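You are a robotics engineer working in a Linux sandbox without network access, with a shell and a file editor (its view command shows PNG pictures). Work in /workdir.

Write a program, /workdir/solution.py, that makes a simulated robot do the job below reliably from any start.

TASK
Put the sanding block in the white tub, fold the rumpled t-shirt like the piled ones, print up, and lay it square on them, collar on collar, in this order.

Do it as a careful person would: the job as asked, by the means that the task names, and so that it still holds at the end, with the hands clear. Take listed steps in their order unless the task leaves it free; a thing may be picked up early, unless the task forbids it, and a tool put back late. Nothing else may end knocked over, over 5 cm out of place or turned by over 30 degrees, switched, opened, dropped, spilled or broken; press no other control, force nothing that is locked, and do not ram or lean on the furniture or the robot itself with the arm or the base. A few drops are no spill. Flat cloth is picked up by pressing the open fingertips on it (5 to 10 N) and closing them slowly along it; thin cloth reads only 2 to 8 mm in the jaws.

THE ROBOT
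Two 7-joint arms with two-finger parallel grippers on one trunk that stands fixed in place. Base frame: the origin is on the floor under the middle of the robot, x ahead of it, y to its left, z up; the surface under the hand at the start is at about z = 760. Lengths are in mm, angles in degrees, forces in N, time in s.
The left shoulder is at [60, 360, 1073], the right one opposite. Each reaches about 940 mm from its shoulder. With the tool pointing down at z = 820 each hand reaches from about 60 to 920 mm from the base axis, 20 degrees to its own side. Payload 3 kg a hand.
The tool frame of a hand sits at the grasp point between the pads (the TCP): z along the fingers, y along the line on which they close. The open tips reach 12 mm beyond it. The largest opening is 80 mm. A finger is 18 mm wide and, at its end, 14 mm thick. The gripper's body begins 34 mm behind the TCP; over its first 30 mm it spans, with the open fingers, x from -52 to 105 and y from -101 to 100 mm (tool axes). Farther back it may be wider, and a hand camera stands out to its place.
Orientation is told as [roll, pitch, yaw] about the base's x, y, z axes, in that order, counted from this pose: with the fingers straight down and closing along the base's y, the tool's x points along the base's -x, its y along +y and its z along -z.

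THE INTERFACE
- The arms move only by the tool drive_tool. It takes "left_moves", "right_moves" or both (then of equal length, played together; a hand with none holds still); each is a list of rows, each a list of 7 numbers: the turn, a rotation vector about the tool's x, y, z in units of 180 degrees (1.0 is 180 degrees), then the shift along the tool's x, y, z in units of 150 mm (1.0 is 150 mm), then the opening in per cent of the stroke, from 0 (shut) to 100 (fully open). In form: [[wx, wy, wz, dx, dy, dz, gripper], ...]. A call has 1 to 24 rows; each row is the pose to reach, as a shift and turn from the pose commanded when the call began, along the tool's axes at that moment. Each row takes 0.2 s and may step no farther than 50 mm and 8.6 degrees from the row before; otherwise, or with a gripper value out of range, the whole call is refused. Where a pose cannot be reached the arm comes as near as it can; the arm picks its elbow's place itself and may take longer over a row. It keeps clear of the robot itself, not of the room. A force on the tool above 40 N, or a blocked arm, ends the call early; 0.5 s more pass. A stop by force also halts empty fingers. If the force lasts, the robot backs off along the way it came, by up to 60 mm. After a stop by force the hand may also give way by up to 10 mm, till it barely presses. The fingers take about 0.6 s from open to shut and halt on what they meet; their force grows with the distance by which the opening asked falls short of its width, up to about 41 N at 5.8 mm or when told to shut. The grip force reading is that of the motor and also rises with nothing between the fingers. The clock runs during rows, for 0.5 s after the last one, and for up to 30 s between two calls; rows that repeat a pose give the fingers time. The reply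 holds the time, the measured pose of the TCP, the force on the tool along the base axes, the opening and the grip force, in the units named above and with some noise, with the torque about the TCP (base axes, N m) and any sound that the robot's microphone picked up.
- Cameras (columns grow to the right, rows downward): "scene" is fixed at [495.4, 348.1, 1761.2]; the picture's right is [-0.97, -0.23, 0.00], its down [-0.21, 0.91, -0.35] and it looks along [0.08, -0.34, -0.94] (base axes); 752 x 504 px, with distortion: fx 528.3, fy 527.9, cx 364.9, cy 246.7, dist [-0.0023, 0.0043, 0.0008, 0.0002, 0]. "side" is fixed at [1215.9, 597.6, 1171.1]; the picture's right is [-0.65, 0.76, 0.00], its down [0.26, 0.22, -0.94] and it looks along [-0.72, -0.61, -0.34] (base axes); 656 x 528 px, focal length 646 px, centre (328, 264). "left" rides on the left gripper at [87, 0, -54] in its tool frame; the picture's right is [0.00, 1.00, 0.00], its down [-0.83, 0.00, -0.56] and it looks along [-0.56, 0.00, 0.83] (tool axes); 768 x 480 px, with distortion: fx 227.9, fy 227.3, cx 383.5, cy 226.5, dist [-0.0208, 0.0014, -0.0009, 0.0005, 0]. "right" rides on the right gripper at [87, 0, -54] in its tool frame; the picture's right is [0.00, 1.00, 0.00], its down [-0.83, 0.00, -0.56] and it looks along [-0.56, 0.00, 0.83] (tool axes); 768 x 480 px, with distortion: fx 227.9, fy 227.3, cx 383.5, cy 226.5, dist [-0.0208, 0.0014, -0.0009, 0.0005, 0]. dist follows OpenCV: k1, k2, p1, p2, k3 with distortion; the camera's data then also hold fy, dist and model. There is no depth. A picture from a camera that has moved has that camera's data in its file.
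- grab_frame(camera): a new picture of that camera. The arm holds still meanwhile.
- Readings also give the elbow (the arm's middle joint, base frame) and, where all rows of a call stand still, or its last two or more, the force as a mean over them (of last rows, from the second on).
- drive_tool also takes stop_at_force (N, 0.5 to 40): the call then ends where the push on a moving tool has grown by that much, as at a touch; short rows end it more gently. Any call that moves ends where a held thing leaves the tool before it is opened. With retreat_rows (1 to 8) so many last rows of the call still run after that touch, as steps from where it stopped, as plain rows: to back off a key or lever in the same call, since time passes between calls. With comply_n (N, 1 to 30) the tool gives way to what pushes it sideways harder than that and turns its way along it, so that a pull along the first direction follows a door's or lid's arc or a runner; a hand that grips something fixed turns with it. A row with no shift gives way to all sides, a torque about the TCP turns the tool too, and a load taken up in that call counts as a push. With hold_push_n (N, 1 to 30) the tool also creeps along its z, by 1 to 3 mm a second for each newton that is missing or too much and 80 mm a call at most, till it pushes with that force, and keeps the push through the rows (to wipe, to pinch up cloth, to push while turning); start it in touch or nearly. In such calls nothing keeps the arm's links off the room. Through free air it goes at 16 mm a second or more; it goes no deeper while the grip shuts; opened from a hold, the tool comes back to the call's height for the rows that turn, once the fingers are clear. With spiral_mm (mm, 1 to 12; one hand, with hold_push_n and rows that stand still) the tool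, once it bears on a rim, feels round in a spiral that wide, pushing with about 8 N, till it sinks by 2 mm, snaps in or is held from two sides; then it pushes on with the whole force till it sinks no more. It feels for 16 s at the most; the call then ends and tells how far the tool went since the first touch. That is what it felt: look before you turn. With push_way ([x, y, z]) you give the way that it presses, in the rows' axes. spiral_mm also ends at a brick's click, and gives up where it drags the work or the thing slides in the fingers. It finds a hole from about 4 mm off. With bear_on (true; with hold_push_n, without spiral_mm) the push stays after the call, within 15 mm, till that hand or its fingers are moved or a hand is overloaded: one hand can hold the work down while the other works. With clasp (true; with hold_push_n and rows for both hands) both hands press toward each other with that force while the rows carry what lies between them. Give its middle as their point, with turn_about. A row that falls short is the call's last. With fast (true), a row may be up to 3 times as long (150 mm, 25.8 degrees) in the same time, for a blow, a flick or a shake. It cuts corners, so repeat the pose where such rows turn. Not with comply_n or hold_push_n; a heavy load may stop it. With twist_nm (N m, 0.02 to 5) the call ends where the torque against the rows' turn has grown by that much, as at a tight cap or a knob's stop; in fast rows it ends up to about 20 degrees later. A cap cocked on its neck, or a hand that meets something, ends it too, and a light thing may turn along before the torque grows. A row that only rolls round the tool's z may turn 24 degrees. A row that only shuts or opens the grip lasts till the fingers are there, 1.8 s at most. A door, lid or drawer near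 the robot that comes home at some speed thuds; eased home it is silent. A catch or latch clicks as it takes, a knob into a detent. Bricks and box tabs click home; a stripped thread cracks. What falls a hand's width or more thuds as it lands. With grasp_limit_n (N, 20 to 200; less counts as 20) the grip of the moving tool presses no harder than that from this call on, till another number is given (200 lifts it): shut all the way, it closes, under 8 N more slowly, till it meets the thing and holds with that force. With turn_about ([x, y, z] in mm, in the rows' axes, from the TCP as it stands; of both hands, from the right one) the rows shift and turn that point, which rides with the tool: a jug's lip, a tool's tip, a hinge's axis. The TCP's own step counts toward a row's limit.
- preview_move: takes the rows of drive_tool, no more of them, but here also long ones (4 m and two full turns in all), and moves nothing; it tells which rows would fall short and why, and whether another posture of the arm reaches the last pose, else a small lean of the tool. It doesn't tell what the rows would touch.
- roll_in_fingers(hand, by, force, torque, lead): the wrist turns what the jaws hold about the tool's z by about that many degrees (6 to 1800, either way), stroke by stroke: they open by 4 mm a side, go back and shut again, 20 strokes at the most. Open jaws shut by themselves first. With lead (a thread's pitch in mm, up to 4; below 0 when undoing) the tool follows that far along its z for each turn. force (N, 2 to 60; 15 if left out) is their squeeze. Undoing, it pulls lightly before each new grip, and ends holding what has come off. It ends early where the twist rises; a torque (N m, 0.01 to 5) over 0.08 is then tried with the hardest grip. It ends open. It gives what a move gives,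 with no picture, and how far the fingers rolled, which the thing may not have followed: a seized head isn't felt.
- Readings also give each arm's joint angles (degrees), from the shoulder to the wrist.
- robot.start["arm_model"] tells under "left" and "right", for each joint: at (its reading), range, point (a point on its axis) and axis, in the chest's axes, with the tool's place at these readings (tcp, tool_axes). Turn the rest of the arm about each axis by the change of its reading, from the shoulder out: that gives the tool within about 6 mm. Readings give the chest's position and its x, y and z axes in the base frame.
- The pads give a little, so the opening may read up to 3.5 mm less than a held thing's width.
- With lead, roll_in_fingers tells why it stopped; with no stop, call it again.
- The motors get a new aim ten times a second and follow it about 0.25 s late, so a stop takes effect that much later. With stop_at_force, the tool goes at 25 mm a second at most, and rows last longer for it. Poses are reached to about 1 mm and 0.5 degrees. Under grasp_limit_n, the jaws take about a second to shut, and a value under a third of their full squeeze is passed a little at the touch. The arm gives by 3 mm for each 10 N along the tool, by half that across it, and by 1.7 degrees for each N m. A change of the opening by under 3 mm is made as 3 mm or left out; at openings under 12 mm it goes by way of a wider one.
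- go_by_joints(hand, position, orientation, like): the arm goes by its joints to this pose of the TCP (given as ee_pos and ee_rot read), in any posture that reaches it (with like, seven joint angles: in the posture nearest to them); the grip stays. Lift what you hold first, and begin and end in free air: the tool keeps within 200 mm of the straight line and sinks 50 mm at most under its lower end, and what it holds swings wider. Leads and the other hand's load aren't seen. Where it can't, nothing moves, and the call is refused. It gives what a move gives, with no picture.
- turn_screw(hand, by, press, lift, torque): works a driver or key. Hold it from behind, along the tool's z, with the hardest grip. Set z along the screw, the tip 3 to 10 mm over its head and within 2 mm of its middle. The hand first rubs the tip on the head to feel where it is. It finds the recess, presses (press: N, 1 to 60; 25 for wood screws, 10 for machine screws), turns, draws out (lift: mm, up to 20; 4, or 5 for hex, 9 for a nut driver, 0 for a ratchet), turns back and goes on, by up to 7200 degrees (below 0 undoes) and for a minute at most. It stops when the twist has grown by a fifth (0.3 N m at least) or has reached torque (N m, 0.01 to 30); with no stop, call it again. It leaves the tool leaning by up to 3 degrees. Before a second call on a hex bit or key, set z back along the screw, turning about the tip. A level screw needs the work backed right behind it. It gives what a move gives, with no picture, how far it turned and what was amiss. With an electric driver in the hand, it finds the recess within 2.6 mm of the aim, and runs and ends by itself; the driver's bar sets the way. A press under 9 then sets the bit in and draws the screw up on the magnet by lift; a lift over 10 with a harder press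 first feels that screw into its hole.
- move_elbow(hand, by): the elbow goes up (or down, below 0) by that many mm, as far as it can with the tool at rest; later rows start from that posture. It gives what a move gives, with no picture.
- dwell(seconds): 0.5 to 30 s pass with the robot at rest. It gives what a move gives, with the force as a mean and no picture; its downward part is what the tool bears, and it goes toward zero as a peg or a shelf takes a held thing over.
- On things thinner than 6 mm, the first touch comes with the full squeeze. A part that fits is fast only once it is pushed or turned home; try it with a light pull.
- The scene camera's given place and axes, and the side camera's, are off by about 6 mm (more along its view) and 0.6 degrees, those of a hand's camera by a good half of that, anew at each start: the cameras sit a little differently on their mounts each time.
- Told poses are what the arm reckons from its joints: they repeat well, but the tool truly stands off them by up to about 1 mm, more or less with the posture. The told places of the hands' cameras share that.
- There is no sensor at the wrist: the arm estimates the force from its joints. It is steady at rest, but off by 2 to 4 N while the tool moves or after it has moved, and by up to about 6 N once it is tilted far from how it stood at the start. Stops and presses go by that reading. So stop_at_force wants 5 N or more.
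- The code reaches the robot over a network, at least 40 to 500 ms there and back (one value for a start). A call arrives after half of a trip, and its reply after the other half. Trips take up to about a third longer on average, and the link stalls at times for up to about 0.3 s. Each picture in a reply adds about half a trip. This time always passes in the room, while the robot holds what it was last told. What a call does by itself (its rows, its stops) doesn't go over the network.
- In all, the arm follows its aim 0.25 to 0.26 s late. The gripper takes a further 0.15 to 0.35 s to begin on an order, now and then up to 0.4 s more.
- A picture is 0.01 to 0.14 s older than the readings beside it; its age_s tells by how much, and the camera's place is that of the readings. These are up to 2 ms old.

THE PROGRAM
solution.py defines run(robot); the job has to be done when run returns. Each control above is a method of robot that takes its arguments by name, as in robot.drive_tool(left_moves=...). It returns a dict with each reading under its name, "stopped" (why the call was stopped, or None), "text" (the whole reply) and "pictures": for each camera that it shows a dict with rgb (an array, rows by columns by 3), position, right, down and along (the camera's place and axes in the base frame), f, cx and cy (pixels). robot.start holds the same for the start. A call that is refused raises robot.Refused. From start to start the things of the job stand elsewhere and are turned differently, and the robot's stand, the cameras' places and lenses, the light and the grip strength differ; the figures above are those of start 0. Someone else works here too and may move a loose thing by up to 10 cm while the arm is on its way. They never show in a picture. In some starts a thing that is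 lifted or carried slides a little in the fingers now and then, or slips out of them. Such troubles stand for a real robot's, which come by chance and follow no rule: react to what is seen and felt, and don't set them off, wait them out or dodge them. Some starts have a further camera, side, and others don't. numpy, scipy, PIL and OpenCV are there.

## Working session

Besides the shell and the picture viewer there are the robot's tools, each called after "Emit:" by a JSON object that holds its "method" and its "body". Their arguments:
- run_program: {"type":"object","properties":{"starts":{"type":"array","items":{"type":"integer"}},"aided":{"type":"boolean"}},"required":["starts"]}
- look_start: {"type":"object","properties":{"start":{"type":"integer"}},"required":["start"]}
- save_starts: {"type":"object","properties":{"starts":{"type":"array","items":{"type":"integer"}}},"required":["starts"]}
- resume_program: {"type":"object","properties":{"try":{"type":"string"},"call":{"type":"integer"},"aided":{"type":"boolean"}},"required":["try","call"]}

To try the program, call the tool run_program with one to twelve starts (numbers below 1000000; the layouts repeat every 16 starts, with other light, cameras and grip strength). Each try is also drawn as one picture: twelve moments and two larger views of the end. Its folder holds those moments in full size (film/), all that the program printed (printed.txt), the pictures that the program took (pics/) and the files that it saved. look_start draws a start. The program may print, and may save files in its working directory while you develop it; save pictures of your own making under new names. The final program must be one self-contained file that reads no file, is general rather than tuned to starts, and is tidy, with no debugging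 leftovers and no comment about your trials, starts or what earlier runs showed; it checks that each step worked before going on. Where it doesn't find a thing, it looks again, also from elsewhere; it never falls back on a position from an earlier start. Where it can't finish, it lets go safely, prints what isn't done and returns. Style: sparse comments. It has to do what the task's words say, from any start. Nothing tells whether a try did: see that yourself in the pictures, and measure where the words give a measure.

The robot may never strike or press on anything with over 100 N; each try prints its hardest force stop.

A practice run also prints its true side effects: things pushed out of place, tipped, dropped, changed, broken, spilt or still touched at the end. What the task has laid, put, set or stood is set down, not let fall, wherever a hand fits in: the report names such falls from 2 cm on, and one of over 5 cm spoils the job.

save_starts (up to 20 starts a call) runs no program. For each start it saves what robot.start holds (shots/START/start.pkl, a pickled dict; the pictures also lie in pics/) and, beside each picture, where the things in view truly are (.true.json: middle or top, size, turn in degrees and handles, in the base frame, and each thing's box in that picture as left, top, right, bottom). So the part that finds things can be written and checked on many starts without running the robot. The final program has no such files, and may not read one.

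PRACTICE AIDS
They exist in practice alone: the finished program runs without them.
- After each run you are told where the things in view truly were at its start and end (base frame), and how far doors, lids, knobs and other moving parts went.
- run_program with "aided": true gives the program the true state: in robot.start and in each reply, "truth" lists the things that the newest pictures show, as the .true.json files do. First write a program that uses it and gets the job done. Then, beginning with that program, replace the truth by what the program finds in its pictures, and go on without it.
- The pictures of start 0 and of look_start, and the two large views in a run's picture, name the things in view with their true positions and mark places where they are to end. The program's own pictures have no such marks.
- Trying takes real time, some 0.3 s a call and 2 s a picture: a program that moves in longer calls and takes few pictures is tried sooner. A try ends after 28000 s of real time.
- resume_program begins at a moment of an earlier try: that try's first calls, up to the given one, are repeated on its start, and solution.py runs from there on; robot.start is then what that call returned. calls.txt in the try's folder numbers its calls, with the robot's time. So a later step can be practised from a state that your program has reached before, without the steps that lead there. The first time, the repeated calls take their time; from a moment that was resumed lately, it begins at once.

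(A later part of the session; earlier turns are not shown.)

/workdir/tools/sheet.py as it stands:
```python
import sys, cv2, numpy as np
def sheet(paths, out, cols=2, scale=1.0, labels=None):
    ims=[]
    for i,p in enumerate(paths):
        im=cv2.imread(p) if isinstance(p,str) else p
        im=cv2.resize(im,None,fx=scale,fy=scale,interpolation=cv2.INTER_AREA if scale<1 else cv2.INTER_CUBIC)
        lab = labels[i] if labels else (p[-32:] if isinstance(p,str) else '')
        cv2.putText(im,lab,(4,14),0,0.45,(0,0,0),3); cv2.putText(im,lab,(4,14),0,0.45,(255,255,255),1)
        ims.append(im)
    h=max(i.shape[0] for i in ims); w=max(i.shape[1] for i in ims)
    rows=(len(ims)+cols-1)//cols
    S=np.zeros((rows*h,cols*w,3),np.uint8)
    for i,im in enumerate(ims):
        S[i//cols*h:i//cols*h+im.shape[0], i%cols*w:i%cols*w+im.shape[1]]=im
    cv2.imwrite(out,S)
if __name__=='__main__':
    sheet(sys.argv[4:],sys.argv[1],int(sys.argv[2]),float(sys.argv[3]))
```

View /workdir/view/a.jpg

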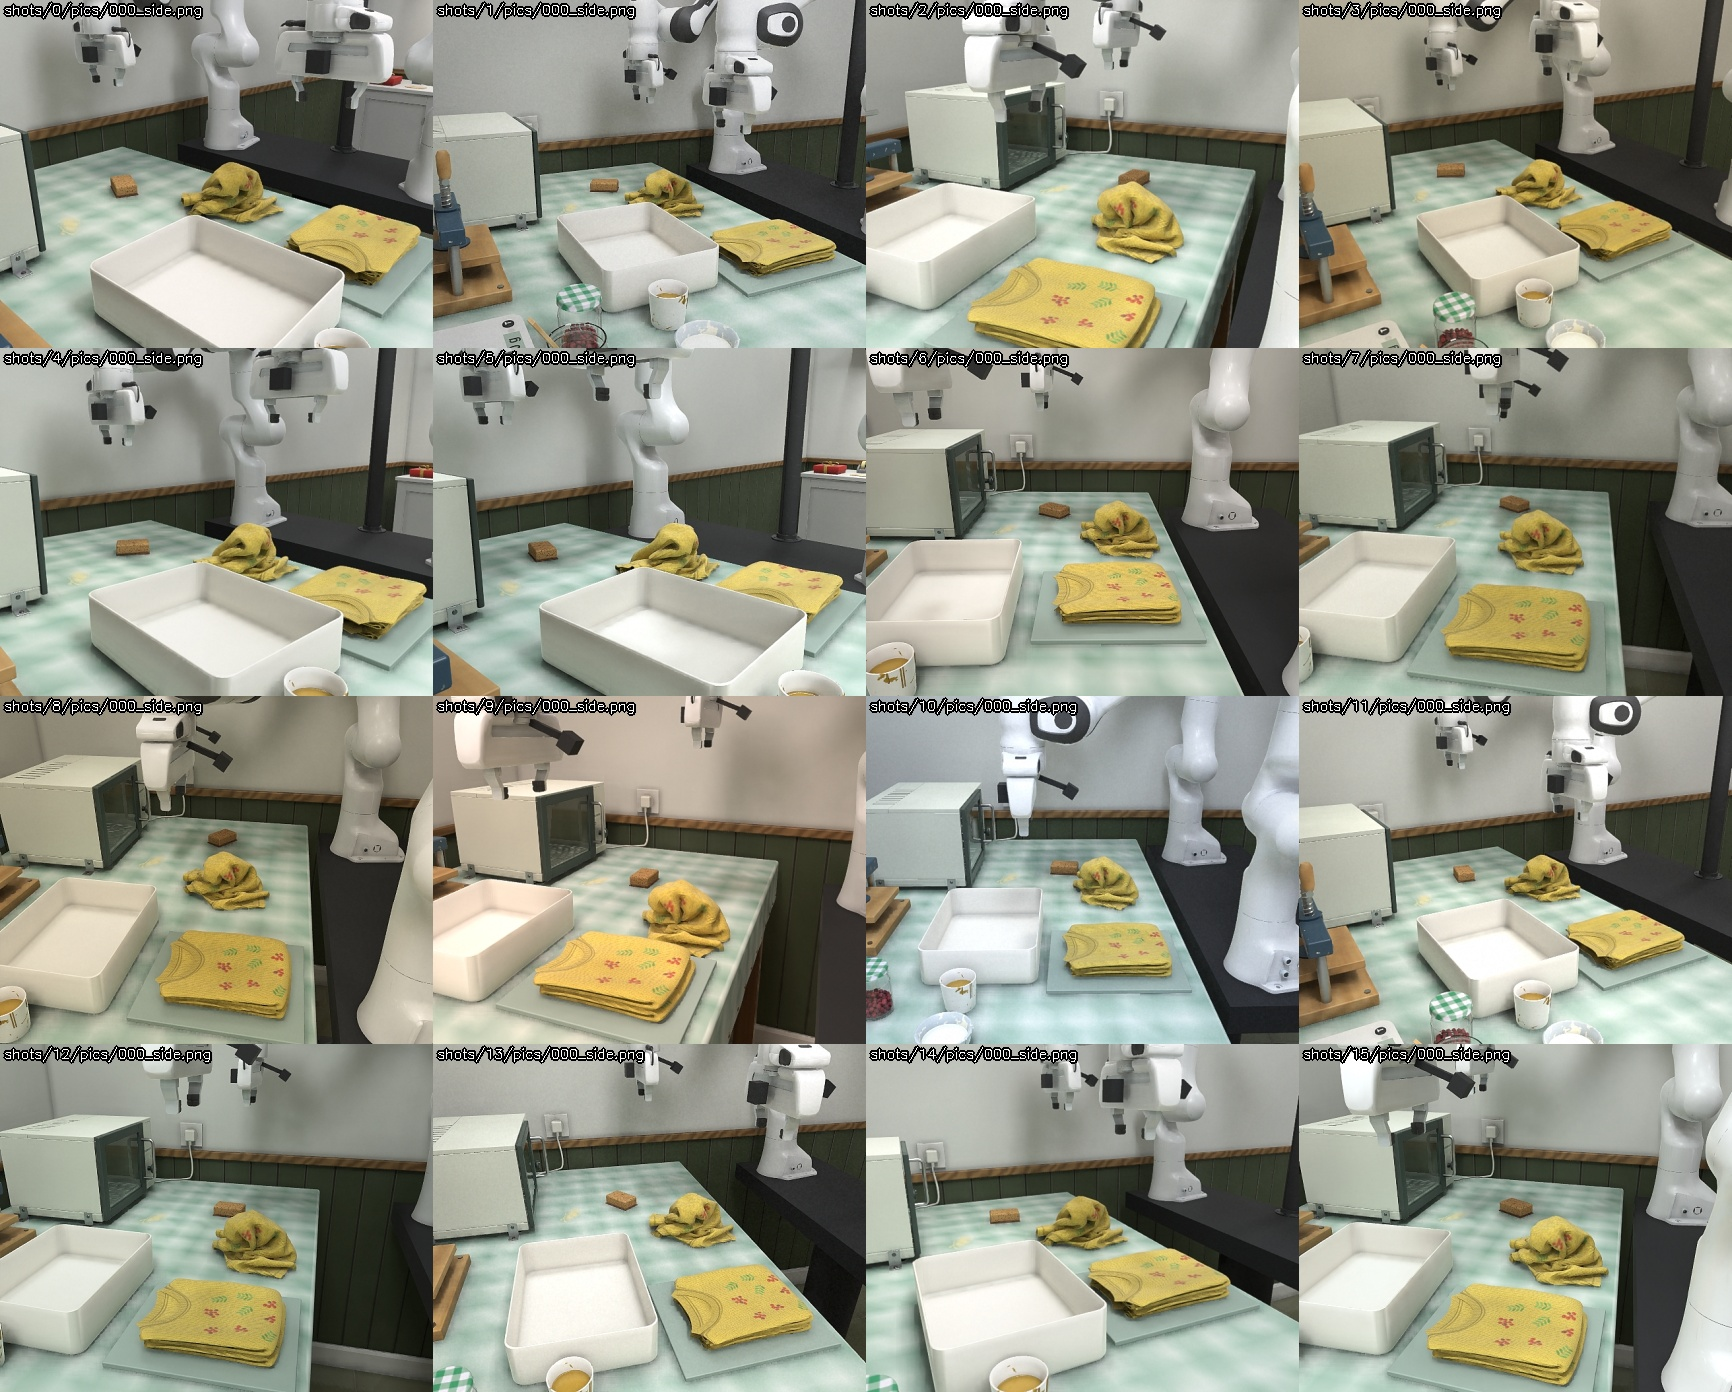

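View /workdir/view/b.jpg

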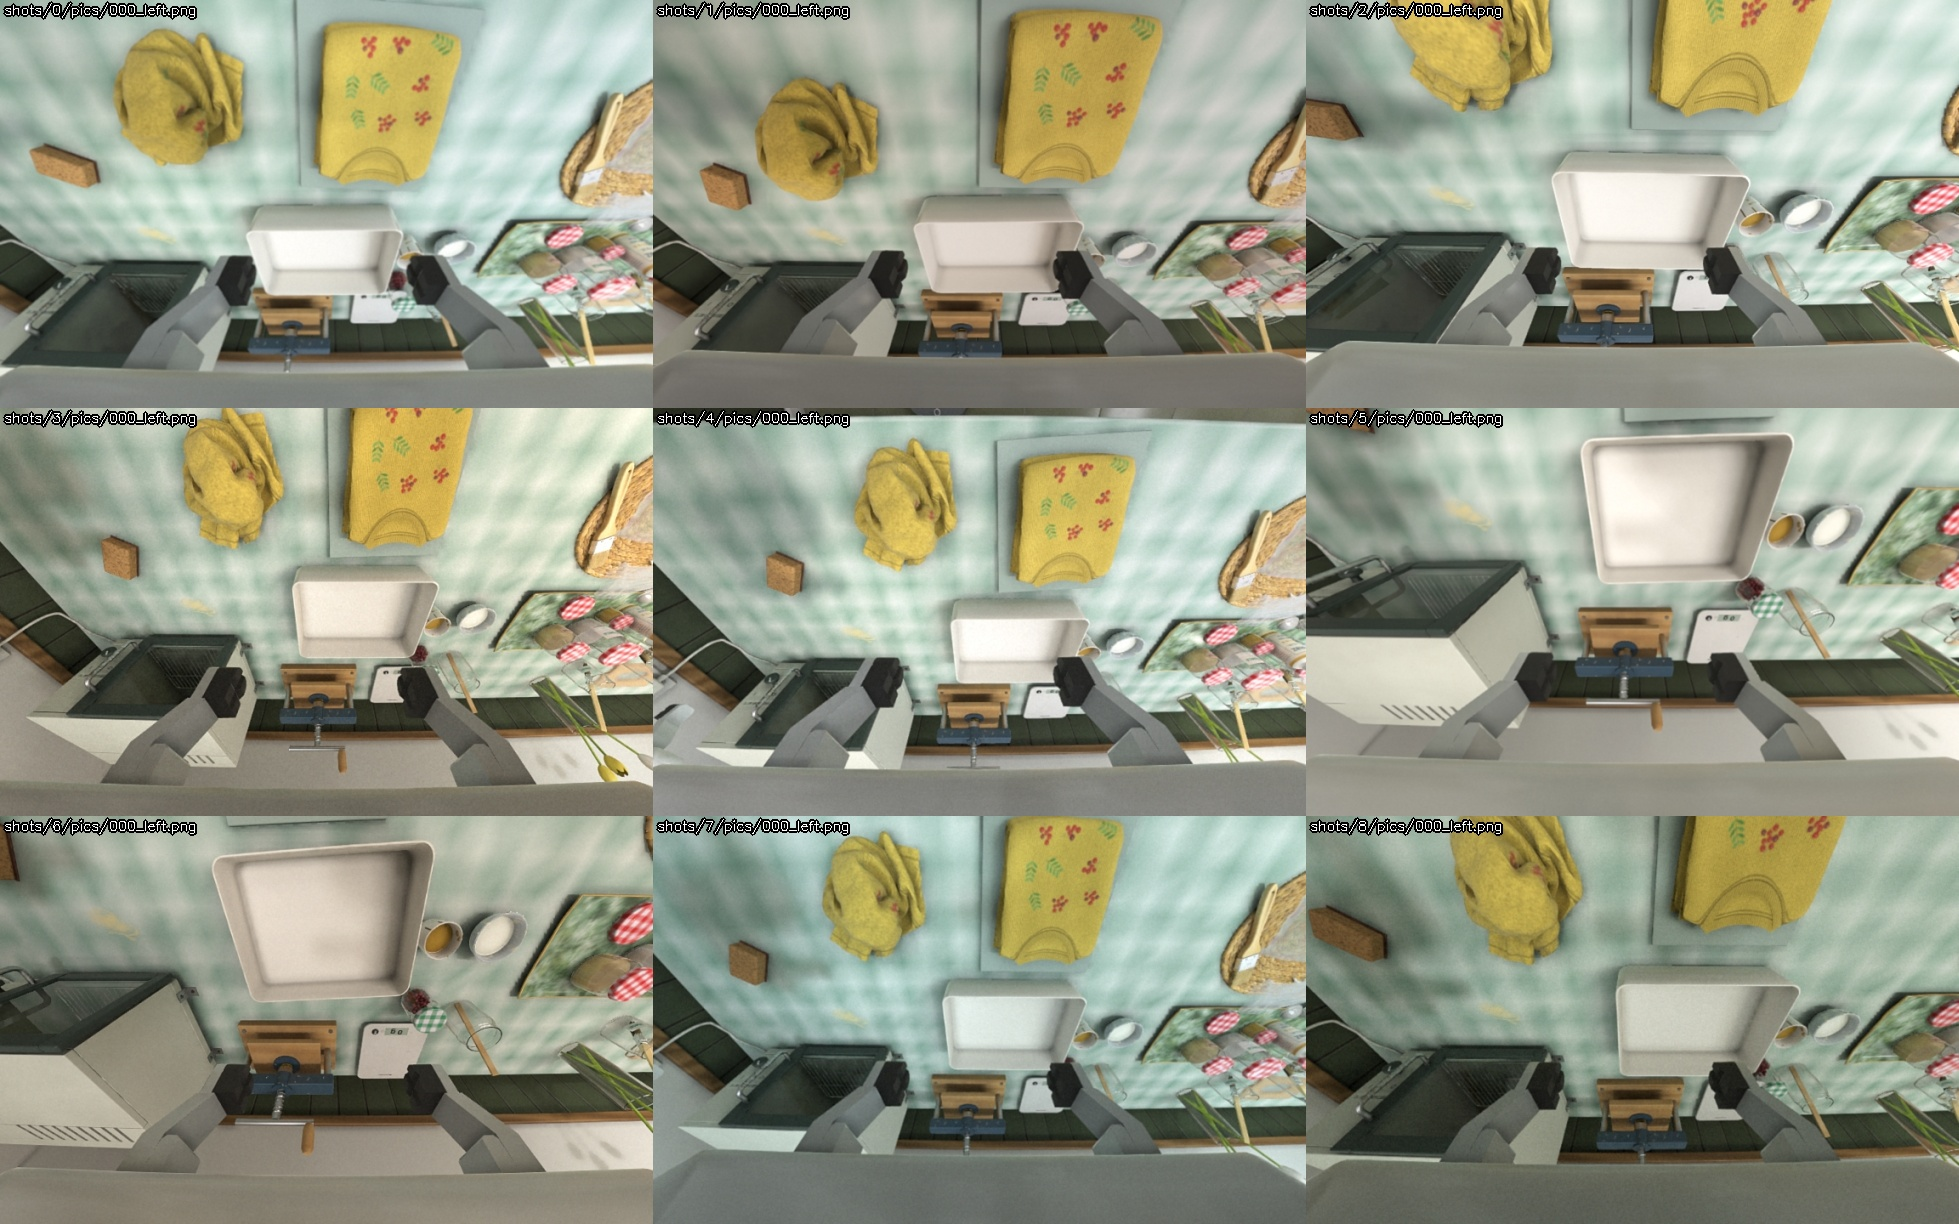

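Emit:
{"method": "look_start", "body": {"start": 22}}

```text
time: 0.0
left_ee_pos: [636.5, 195.0, 1092.2]
left_ee_rot: [0.0, -0.1, 0.0]
left_contact_force: [0.0, 0.0, 0.0]
left_wrist_torque: [0.0, 0.0, 0.0]
left_width: 80.1
left_grasp_force: 0.0
left_joint angles: [11.4, 8.1, 4.8, 105.1, -0.7, 66.7, 16.5]
left_elbow: [181.8, 327.9, 1374.0]
right_ee_pos: [601.0, -319.7, 1055.6]
right_ee_rot: [0.0, 0.1, -0.2]
right_contact_force: [0.0, 0.0, 0.0]
right_wrist_torque: [0.0, 0.0, 0.0]
right_width: 80.1
right_grasp_force: 0.1
right_joint angles: [3.2, 0.1, 1.1, 120.8, 0.1, 59.2, 4.4]
right_elbow: [143.0, -354.0, 1388.9]
chest position: [-0.1, -0.1, 1073.1]
chest axes: [[1.0, -0.0002, 0.0], [0.0002, 1.0, 0.0], [0.0, 0.0, 1.0]]
pictures: runs/002_start22/pics/000_scene.png, runs/002_start22/pics/000_right.png, runs/002_start22/pics/000_left.png, runs/002_start22/pics/000_side.png
```

```bash
cd /workdir; mkdir -p dev; cat > dev/lib.py <<'E'
import time
import numpy as np
import cv2
from scipy.spatial.transform import Rotation as Rot, Slerp

DOWN = np.diag([-1.0, 1.0, -1.0])
HANDS = ("left", "right")


def ori(yaw=0.0, pitch=0.0, roll=0.0):
    return Rot.from_euler("xyz", [roll, pitch, yaw], degrees=True).as_matrix() @ DOWN


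class Bot:
    def __init__(self, robot):
        self.robot = robot
        self.last = robot.start
        self.aim = {h: self.pose(h) for h in HANDS}
        self.grip = {h: (100.0 if self.last[h + "_width"] > 70 else 0.0 if self.last[h + "_width"] < 15 else self.last[h + "_width"] / 0.8) for h in HANDS}
        self.t0 = time.time()

    def pose(self, h):
        r, p, y = self.last[h + "_ee_rot"]
        return np.array(self.last[h + "_ee_pos"], float), ori(y, p, r)

    def pos(self, h):
        return self.pose(h)[0]

    def force(self, h):
        return np.array(self.last[h + "_contact_force"], float)

    def width(self, h):
        return self.last[h + "_width"]

    def say(self, *a):
        print("[%.1f/%.0f]" % (self.last["time"], time.time() - self.t0), *a, flush=True)

    def status(self, tag=""):
        self.say(tag, *["%s p=%s r=%s f=%s w=%.1f g=%.1f" % (h[0], self.last[h + "_ee_pos"], self.last[h + "_ee_rot"], self.last[h + "_contact_force"], self.width(h), self.last[h + "_grasp_force"]) for h in HANDS], self.last["stopped"])

    def rows(self, h, path):
        p0, R0 = self.aim[h]
        return [[*(Rot.from_matrix(R0.T @ R).as_rotvec() / np.pi).tolist(), *(R0.T @ (p - p0) / 150).tolist(), float(g)] for p, R, g in path]

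    def play(self, paths, **kw):
        n = max(len(v) for v in paths.values())
        paths = {h: v + [v[-1]] * (n - len(v)) for h, v in paths.items()}
        for i in range(0, n, 24):
            part = {h: v[i:i + 24] for h, v in paths.items()}
            self.last = self.robot.drive_tool(**{h + "_moves": self.rows(h, v) for h, v in part.items()}, **kw)
            for h, v in part.items():
                p, R, self.grip[h] = v[-1]
                off = np.linalg.norm(self.pos(h) - p)
                self.aim[h] = self.pose(h) if self.last["stopped"] or "hold_push_n" in kw or off > 6 else (p, R)
            if self.last["stopped"]:
                return False
        return True

    def line(self, goals, step=45.0, turn=8.0, start=None):
        start = start or {h: (*self.aim[h], self.grip[h]) for h in goals}
        full, n = {}, 1
        for h, goal in goals.items():
            p0, R0, g0 = start[h]
            p, R, g = (list(goal) + [None, None])[:3]
            p, R, g = (p0 if p is None else np.array(p, float)), (R0 if R is None else R), (g0 if g is None else g)
            w = Rot.from_matrix(R @ R0.T).as_rotvec()
            n = max(n, int(np.ceil(np.linalg.norm(p - p0) / step)), int(np.ceil(np.degrees(np.linalg.norm(w)) / turn)))
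            full[h] = p0, R0, p, w, g
        return {h: [(p0 + (p - p0) * k / n, Rot.from_rotvec(w * k / n).as_matrix() @ R0, g) for k in range(1, n + 1)] for h, (p0, R0, p, w, g) in full.items()}

    def chain(self, legs, step=45.0, turn=8.0):
        hands = {h for leg in legs for h in leg if h in HANDS}
        at = {h: (*self.aim[h], self.grip[h]) for h in hands}
        paths = {h: [] for h in hands}
        for leg in legs:
            part = self.line({h: leg.get(h, (None,)) for h in hands}, leg.get("step", step), turn, at)
            for h in hands:
                paths[h] += part[h] + [part[h][-1]] * leg.get("wait", 0)
                at[h] = part[h][-1]
        return paths

    def go(self, *legs, step=45.0, turn=8.0, **kw):
        return self.play(self.chain(legs, step, turn), **kw)

    def look(self, cam):
        r = self.robot.grab_frame(camera=cam)
        self.last = r
        return r["pictures"][cam]

    def truth(self, name):
        for t in self.last.get("truth", []):
            if t["name"] == name:
                return t
E
cat > tools/mk.sh <<'E'
#!/bin/bash
cd /workdir; cat dev/lib.py - > solution.py
E
chmod +x tools/mk.sh; tools/mk.sh <<'E'

def run(robot):
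    b = Bot(robot)
    print(robot.start.get("truth"))
    print([a for a in dir(robot) if not a.startswith('_')])
    b.go({"left": ([520, 337, 1000], ori(0, 25)), "right": ([520, -250, 1050],)})
    b.status("a"); print(b.last["text"], list(b.last["pictures"]), list(b.last))
    b.look("left"); b.status("pic"); print(b.last["text"])
    b.go({"left": ([520, 450, 1100], ori(0, 0))}, {"right": ([520, 20, 960], ori(0, 25))})
    b.status("b")
    b.look("right")
    b.go({"right": ([600, 0, 880], ori(0, 25))})
    b.look("right")
    b.go({"right": ([500, -60, 900], ori(0, 25))})
    b.look("right")
    b.go({"right": ([500, 100, 900], ori(0, 25))})
    b.look("right")
    b.go({"right": ([500, 20, 950], ori(0, 0))})
    b.go({"right": ([500, 20, 830], ori(0, 0))}, step=15, stop_at_force=8)
    b.status("down")
    b.go({"right": (None, None, 0), "wait": 5})
    b.status("shut")
    b.look("side")
    b.go({"right": ([560, -100, 1300],)})
    b.status("up")
    b.look("side"); b.look("scene"); b.look("left")
    b.status("end")
E
```

```text
(no output)
```

Emit:
{"method": "run_program", "body": {"starts": [0], "aided": true}}

```text
start 0: the program crashed; ended at 2 s after 2 calls; force stops 0; side effects: none; picture: runs/003_start0/film.png
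truly, at the start (base frame, mm): sanding block middle [602.0, -239.0, 774.0], turned -116.0 degrees; shirt tub top [816.0, 253.0, 764.0], turned -90.0 degrees; yellow t-shirt middle [502.0, 30.0, 792.0], its own corners (two of the hem, then the upper outer ends) [[423.0, 34.0, 761.0], [496.0, 34.0, 761.0], [540.0, -74.0, 761.0], [456.0, 112.0, 761.0]], the middle of its top edge [583.0, -2.0, 765.0], 20% lying open; folded yellow t-shirt middle [519.0, 337.0, 800.0], turned -92.0 degrees; folded yellow t-shirt middle [518.0, 326.0, 779.0], turned -94.0 degrees; shirt pile board middle [518.0, 332.0, 764.0], turned -93.0 degrees; drying box door middle [901.0, -226.0, 887.0], turned to 0.0 degrees (shut 0.0, open 110.0); drying box plug middle [820.0, -598.0, 920.0], turned 180.0 degrees; drying box knob middle [894.0, -404.0, 840.0], turned to -35.0 degrees (shut -35.0, open 35.0); white tub middle [816.0, 253.0, 800.0], turned -90.0 degrees; paint cup middle [820.0, 450.0, 790.0], turned -90.0 degrees; drying box cord middle [871.0, -540.0, 791.0]
truly, at the end (base frame, mm): sanding block middle [602.0, -239.0, 774.0], turned -116.0 degrees; shirt tub top [816.0, 253.0, 764.0], turned -90.0 degrees; yellow t-shirt middle [502.0, 30.0, 792.0], its own corners (two of the hem, then the upper outer ends) [[423.0, 34.0, 761.0], [496.0, 34.0, 761.0], [540.0, -74.0, 761.0], [456.0, 112.0, 761.0]], the middle of its top edge [583.0, -2.0, 765.0], 20% lying open; folded yellow t-shirt middle [519.0, 337.0, 800.0], turned -92.0 degrees; folded yellow t-shirt middle [518.0, 326.0, 779.0], turned -94.0 degrees; shirt pile board middle [518.0, 332.0, 764.0], turned -93.0 degrees; white tub middle [816.0, 253.0, 800.0], turned -90.0 degrees; paint cup middle [820.0, 450.0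, 790.0], turned -90.0 degrees; drying box door middle [901.0, -226.0, 887.0], turned to 0.0 degrees (shut 0.0, open 110.0); glue bowl middle [820.0, 565.0, 780.0], turned -90.0 degrees
truly, parts that move: drying box door turns from 0 (shut) to 110 (open) degrees: 0 at the start, 0 to 0 on the way, 0 at the end; drying box knob turns from -35 (shut) to 35 (open) degrees: -35 at the start, -35 to -35 on the way, -35 at the end
90.0, 'tilt': 0, 'foot_top_z': [760.0, 820.0]}, {'name': 'drying box cord', 'centre': [871.0, -540.0, 791.0], 'corners': [[970.0, -451.0, 800.0], [970.0, -451.0, 800.0], [812.0, -584.0, 798.0], [817.0, -587.0, 848.0]], 'top_z': 890.0}]
['Refused', 'start']
[1.5/1] a l p=[520.0, 336.9, 1000.0] r=[-0.4, 25.0, -0.4] f=[-0.2, 1.6, 2.6] w=80.0 g=0.0 r p=[519.4, -250.9, 1050.3] r=[-0.1, -0.1, 0.0] f=[-0.7, -1.1, 0.3] w=80.0 g=0.0 None
time: 1.5
left_ee_pos: [520.0, 336.9, 1000.0]
left_ee_rot: [-0.4, 25.0, -0.4]
left_contact_force: [-0.2, 1.6, 2.6]
left_wrist_torque: [-0.3, -0.2, -0.01]
left_width: 80.0
left_grasp_force: 0.0
left_joint angles: [2.1, 4.7, 0.3, 121.0, 1.2, 79.3, 1.5]
left_elbow: [168.1, 356.2, 1380.9]
right_ee_pos: [519.4, -250.9, 1050.3]
right_ee_rot: [-0.1, -0.1, 0.0]
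right_contact_force: [-0.7, -1.1, 0.3]
right_wrist_torque: [0.19, 0.07, -0.01]
right_width: 80.0
right_grasp_force: 0.0
right_joint angles: [5.9, -11.6, 7.3, 134.8, 1.6, 56.6, 12.2]
right_elbow: [75.9, -348.0, 1398.9]
left joints allow a turn about the tool's z of: [210.0, -110.0]
right joints allow a turn about the tool's z of: [110.0, -220.0]
chest position: [-0.2, -0.4, 1073.0]
chest axes: [[1.0, 0.0, 0.0001], [0.0, 1.0, 0.0003], [-0.0001, -0.0003, 1.0]] [] ['stopped', 'text', 'time', 'left_ee_pos', 'left_ee_rot', 'left_contact_force', 'left_wrist_torque', 'left_width', 'left_grasp_force', 'left_joint angles', 'left_elbow', 'right_ee_pos', 'right_ee_rot', 'right_contact_force', 'right_wrist_torque', 'right_width', 'right_grasp_force', 'right_joint angles', 'right_elbow', "left joints allow a turn about the tool's z of", "right joints allow a turn about the tool's z of", 'chest position', 'chest axes', 'truth', 'pictures']
Traceback (most recent call last):
  File "solution.py", line 101, in run
    b.look("left"); b.status("pic"); print(b.last["text"])
                    ~~~~~~~~^^^^^^^
  File "solution.py", line 39, in status
    self.say(tag, *["%s p=%s r=%s f=%s w=%.1f g=%.1f" % (h[0], self.last[h + "_ee_pos"], self.last[h + "_ee_rot"], self.last[h + "_contact_force"], self.width(h), self.last[h + "_grasp_force"]) for h in HANDS], self.last["stopped"])
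                                                               ~~~~~~~~~^^^^^^^^^^^^^^^
KeyError: 'left_ee_pos'
```

```bash
cd /workdir; python3 - <<'E'
s=open('dev/lib.py').read()
s=s.replace("        self.last = r\n        return r[\"pictures\"][cam]","        self.last = {**self.last, **r}\n        return r[\"pictures\"][cam]")
open('dev/lib.py','w').write(s)
E
tools/mk.sh <<'E'

def run(robot):
    b = Bot(robot)
    b.go({"left": ([500, 337, 980], ori(0, 30)), "right": ([520, -250, 1050],)})
    b.look("left"); b.status("pic"); print(b.last["text"])
    b.go({"left": ([520, 450, 1100], ori(0, 0))}, {"right": ([500, 20, 960], ori(0, 30))})
    b.status("b")
    b.look("right")
    b.go({"right": ([620, 0, 880], ori(0, 30))})
    b.look("right")
    b.go({"right": ([500, -60, 900], ori(0, 25))})
    b.look("right")
    b.go({"right": ([500, 100, 900], ori(0, 25))})
    b.look("right")
    b.go({"right": ([500, 20, 950], ori(0, 0))})
    b.status("above")
    b.go({"right": ([500, 20, 820], ori(0, 0))}, step=15, stop_at_force=8)
    b.status("down")
    b.go({"right": (None, None, 0), "wait": 5})
    b.status("shut")
    b.look("side")
    b.go({"right": ([560, -100, 1300],)})
    b.status("up")
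    b.look("side"); b.look("scene"); b.look("left")
    b.status("end")
E
```

```text
(no output)
```

Emit:
{"method": "run_program", "body": {"starts": [0], "aided": true}}

```text
start 0: the program ran to its end; ended at 28 s after 18 calls; force stops 0; side effects: shirt is still touched; picture: runs/004_start0/film.png
truly, at the start (base frame, mm): sanding block middle [602.0, -239.0, 774.0], turned -116.0 degrees; shirt tub top [816.0, 253.0, 764.0], turned -90.0 degrees; yellow t-shirt middle [502.0, 30.0, 792.0], its own corners (two of the hem, then the upper outer ends) [[423.0, 34.0, 761.0], [496.0, 34.0, 761.0], [540.0, -74.0, 761.0], [456.0, 112.0, 761.0]], the middle of its top edge [583.0, -2.0, 765.0], 20% lying open; folded yellow t-shirt middle [519.0, 337.0, 800.0], turned -92.0 degrees; folded yellow t-shirt middle [518.0, 326.0, 779.0], turned -94.0 degrees; shirt pile board middle [518.0, 332.0, 764.0], turned -93.0 degrees; drying box door middle [901.0, -226.0, 887.0], turned to 0.0 degrees (shut 0.0, open 110.0); drying box plug middle [820.0, -598.0, 920.0], turned 180.0 degrees; drying box knob middle [894.0, -404.0, 840.0], turned to -35.0 degrees (shut -35.0, open 35.0); white tub middle [816.0, 253.0, 800.0], turned -90.0 degrees; paint cup middle [820.0, 450.0, 790.0], turned -90.0 degrees; drying box cord middle [871.0, -540.0, 791.0]
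truly, at the end (base frame, mm): sanding block middle [602.0, -239.0, 774.0], turned -116.0 degrees; shirt tub top [816.0, 253.0, 764.0], turned -90.0 degrees; yellow t-shirt middle [550.0, -90.0, 1190.0], its own corners (two of the hem, then the upper outer ends) [[493.0, -127.0, 1163.0], [545.0, -104.0, 1207.0], [637.0, -158.0, 1078.0], [474.0, -101.0, 1058.0]], the middle of its top edge [579.0, -91.0, 1060.0], 14% lying open; folded yellow t-shirt middle [519.0, 337.0, 800.0], turned -92.0 degrees; folded yellow t-shirt middle [518.0, 326.0, 779.0], turned -94.0 degrees; shirt pile board middle [518.0, 332.0, 764.0], turned -93.0 degrees; paint cup middle [820.0, 450.0, 790.0], turned -90.0 degrees
truly, parts that move: drying box door turns from 0 (shut) to 110 (open) degrees: 0 at the start, 0 to 0 on the way, 0 at the end; drying box knob turns from -35 (shut) to 35 (open) degrees: -35 at the start, -35 to -35 on the way, -35 at the end
[1.6/2] pic l p=[500.4, 337.4, 979.7] r=[-0.3, 29.8, 0.1] f=[0.0, 1.9, 2.1] w=80.0 g=0.0 r p=[519.9, -249.9, 1050.4] r=[-0.1, 0.0, 0.0] f=[-0.7, -0.6, 0.0] w=80.0 g=0.0 None
taken
[5.6/4] b l p=[520.1, 449.1, 1100.1] r=[0.0, 0.1, -0.1] f=[0.8, 1.3, 1.3] w=80.0 g=0.1 r p=[499.7, 19.8, 961.1] r=[-0.1, 30.1, -0.1] f=[-1.7, -1.2, 0.9] w=80.0 g=0.1 None
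[13.9/13] above l p=[520.4, 449.3, 1099.7] r=[0.0, 0.1, -0.1] f=[0.8, -0.6, 0.6] w=80.0 g=0.1 r p=[500.3, 20.3, 950.0] r=[0.4, 0.1, -0.1] f=[-0.3, -1.6, 1.3] w=80.0 g=0.0 None
[19.9/24] down l p=[520.1, 449.1, 1100.0] r=[0.0, 0.1, -0.1] f=[0.8, -2.4, 0.6] w=80.0 g=0.0 r p=[500.3, 20.3, 820.4] r=[0.3, 0.2, -0.1] f=[-0.4, -1.3, 0.5] w=80.0 g=0.0 None
[23.8/42] shut l p=[520.2, 449.1, 1100.0] r=[0.0, 0.1, -0.1] f=[0.2, -2.2, 1.4] w=80.0 g=0.2 r p=[500.1, 20.5, 820.3] r=[-0.1, 0.0, 0.0] f=[-0.2, 0.0, -0.1] w=7.1 g=28.3 None
[27.2/58] up l p=[520.3, 449.1, 1099.9] r=[0.0, 0.1, -0.1] f=[2.0, 0.1, 0.7] w=80.0 g=0.0 r p=[559.7, -100.2, 1300.3] r=[0.0, 0.0, 0.0] f=[-0.5, -0.3, -0.1] w=7.1 g=28.3 None
[27.2/64] end l p=[520.3, 449.1, 1099.9] r=[0.0, 0.1, -0.1] f=[2.0, 0.1, 0.7] w=80.0 g=0.0 r p=[559.7, -100.2, 1300.3] r=[0.0, 0.0, 0.0] f=[-0.5, -0.3, -0.1] w=7.1 g=28.3 None
```

```bash
cd /workdir; ls runs/*; ls runs/004*/pics; cat runs/004*/calls.txt
```

```text
runs/002_start22:
pics

runs/003_start0:
calls.txt
film
film.png
pics
printed.txt
solution.py

runs/004_start0:
calls.txt
film
film.png
pics
printed.txt
solution.py
000_left.json
000_left.png
000_right.json
000_right.png
000_scene.json
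000_scene.png
000_side.json
000_side.png
002_left.json
002_left.png
005_right.json
005_right.png
007_right.json
007_right.png
009_right.json
009_right.png
012_right.json
012_right.png
017_side.json
017_side.png
020_side.json
020_side.png
021_scene.json
021_scene.png
022_left.json
022_left.png
1 1.6 s drive_tool
2 1.8 s grab_frame
3 5.6 s drive_tool
4 5.9 s grab_frame
5 7.5 s drive_tool
6 7.7 s grab_frame
7 10.2 s drive_tool
8 10.3 s grab_frame
9 12.0 s drive_tool
10 12.2 s grab_frame
11 13.9 s drive_tool
12 19.9 s drive_tool
13 23.8 s drive_tool
14 24.0 s grab_frame
15 27.2 s drive_tool
16 27.4 s grab_frame
17 27.8 s grab_frame
18 28.1 s grab_frame
```

```bash
cd /workdir; python3 tools/sheet.py view/a.jpg 2 1.25 runs/004*/pics/{002_left,005_right,007_right,009_right,012_right,022_left}.png;  python3 tools/sheet.py view/b.jpg 3 0.9 runs/004*/pics/{017_side,020_side,021_scene}.png
```

```text
(no output)
```

View /workdir/view/a.jpg

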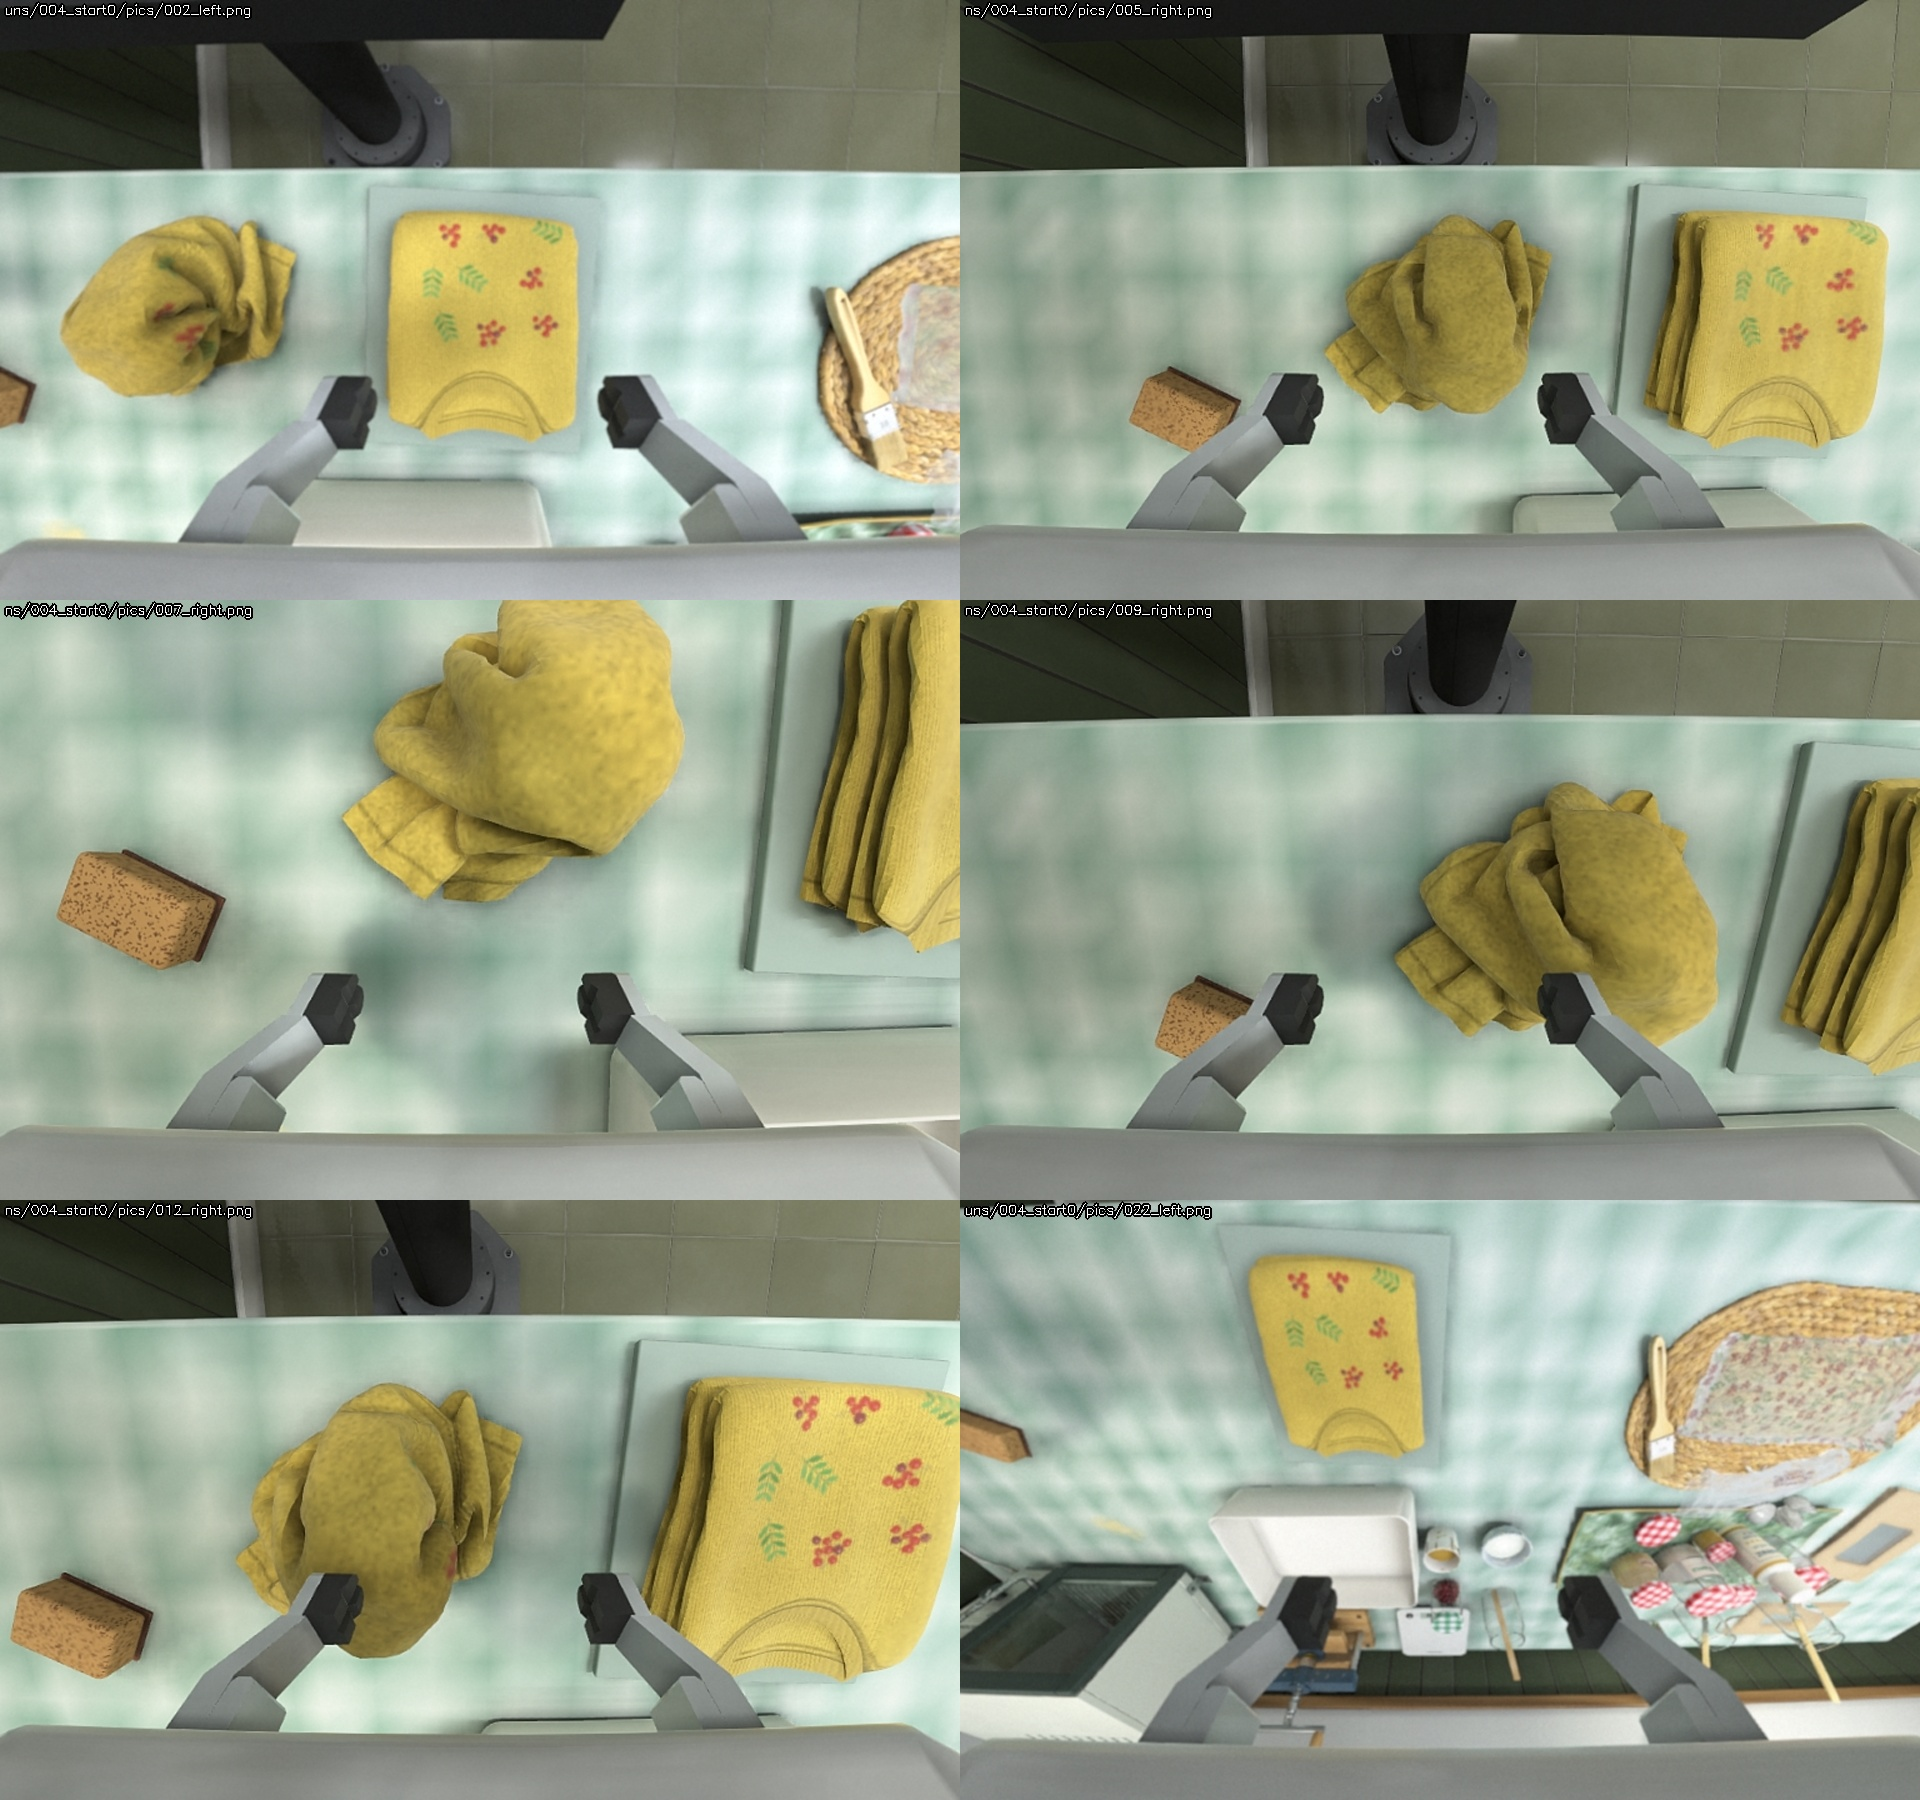

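View /workdir/runs/004_start0/film.png

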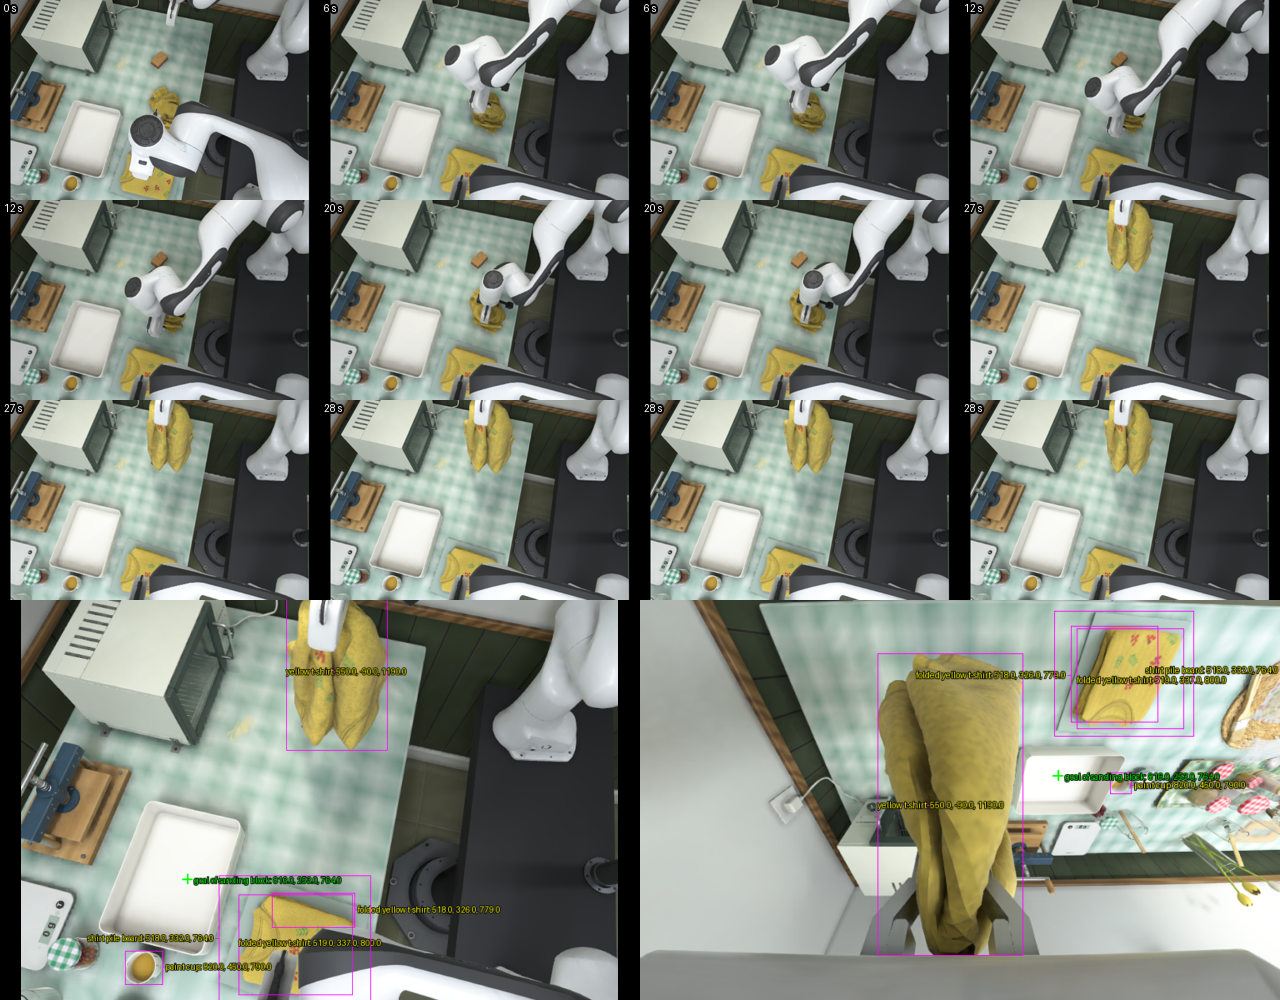

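```bash
cd /workdir; cat > dev/vis.py <<'E'


def project(pic, pts):
    d = np.asarray(pts, float) - pic["position"]
    z = d @ pic["along"]
    ahead = z > 1
    z = np.where(ahead, z, 1)
    x, y = d @ pic["right"] / z, d @ pic["down"] / z
    k1, k2, p1, p2, k3 = pic.get("dist", np.zeros(5))
    r2 = x * x + y * y
    ahead &= r2 < 5
    k = 1 + r2 * (k1 + r2 * (k2 + r2 * k3))
    u = x * k + 2 * p1 * x * y + p2 * (r2 + 2 * x * x)
    v = y * k + p1 * (r2 + 2 * y * y) + 2 * p2 * x * y
    uv = np.stack([pic["cx"] + pic["f"] * u, pic["cy"] + pic.get("fy", pic["f"]) * v], -1)
    return np.where(ahead[..., None], uv, -1e4)


def rays(pic, uv):
    K = np.array([[pic["f"], 0, pic["cx"]], [0, pic.get("fy", pic["f"]), pic["cy"]], [0, 0, 1]])
    n = cv2.undistortPoints(np.asarray(uv, float).reshape(-1, 1, 2), K, np.asarray(pic.get("dist", np.zeros(5)), float))[:, 0]
    return n[:, :1] * pic["right"] + n[:, 1:] * pic["down"] + pic["along"]


def on_plane(pic, uv, z):
    d = rays(pic, uv)
    return pic["position"] + d * ((z - pic["position"][2]) / d[:, 2])[:, None]
E
cat > tools/mk.sh <<'E'
#!/bin/bash
cd /workdir; cat dev/lib.py dev/vis.py - > solution.py
E
cat > tools/t.py <<'E'
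import json, sys, glob, os
sys.path.insert(0,'/workdir/tools')
from sheet import sheet
exec(open('/workdir/dev/lib.py').read()+open('/workdir/dev/vis.py').read())
def load(p):
    d=json.load(open(p[:-4]+'.json'))
    for k in ('position','right','down','along','dist'):
        if k in d: d[k]=np.array(d[k],float)
    d['rgb']=cv2.imread(p)[:,:,::-1].copy()
    return d
def ortho(pic,x0,x1,y0,y1,z=762,s=1.0,grid=50):
    # picture up = +x, left = +y
    X,Y=np.meshgrid(np.arange(x1,x0,-1/s),np.arange(y1,y0,-1/s),indexing='ij')
    uv=project(pic,np.stack([X,Y,np.full_like(X,z)],-1)).astype(np.float32)
    im=cv2.remap(pic['rgb'][:,:,::-1].copy(),uv[...,0],uv[...,1],cv2.INTER_CUBIC)
    if grid:
        for x in range(int(np.ceil(x0/grid))*grid,int(x1),grid):
            r=int((x1-x)*s); cv2.putText(im,str(x),(0,r+4),0,0.35,(255,0,0),1)
            for y in range(int(np.ceil(y0/grid))*grid,int(y1),grid):
                cv2.drawMarker(im,(int((y1-y)*s),r),(255,0,0),0,5)
        for y in range(int(np.ceil(y0/grid))*grid,int(y1),grid):
            cv2.putText(im,str(y),(int((y1-y)*s)-14,im.shape[0]-4),0,0.35,(255,0,0),1)
    return im
def run(n):
    return glob.glob('/workdir/runs/%03d_*'%n)[0]
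def pics(n,cam=''):
    return sorted(glob.glob(run(n)+'/pics/*%s.png'%cam))
E
python3 - <<'E'
exec(open('/workdir/tools/t.py').read())
ims=[ortho(load(run(4)+'/pics/'+p+'.png'),350,680,-150,220,s=2) for p in ['005_right','007_right','009_right','012_right','002_left']]
ims.append(ortho(load(run(4)+'/pics/002_left.png'),350,680,150,520,z=808,s=2))
sheet(ims,'view/a.jpg',3,0.85)
E
```

```text
(no output)
```

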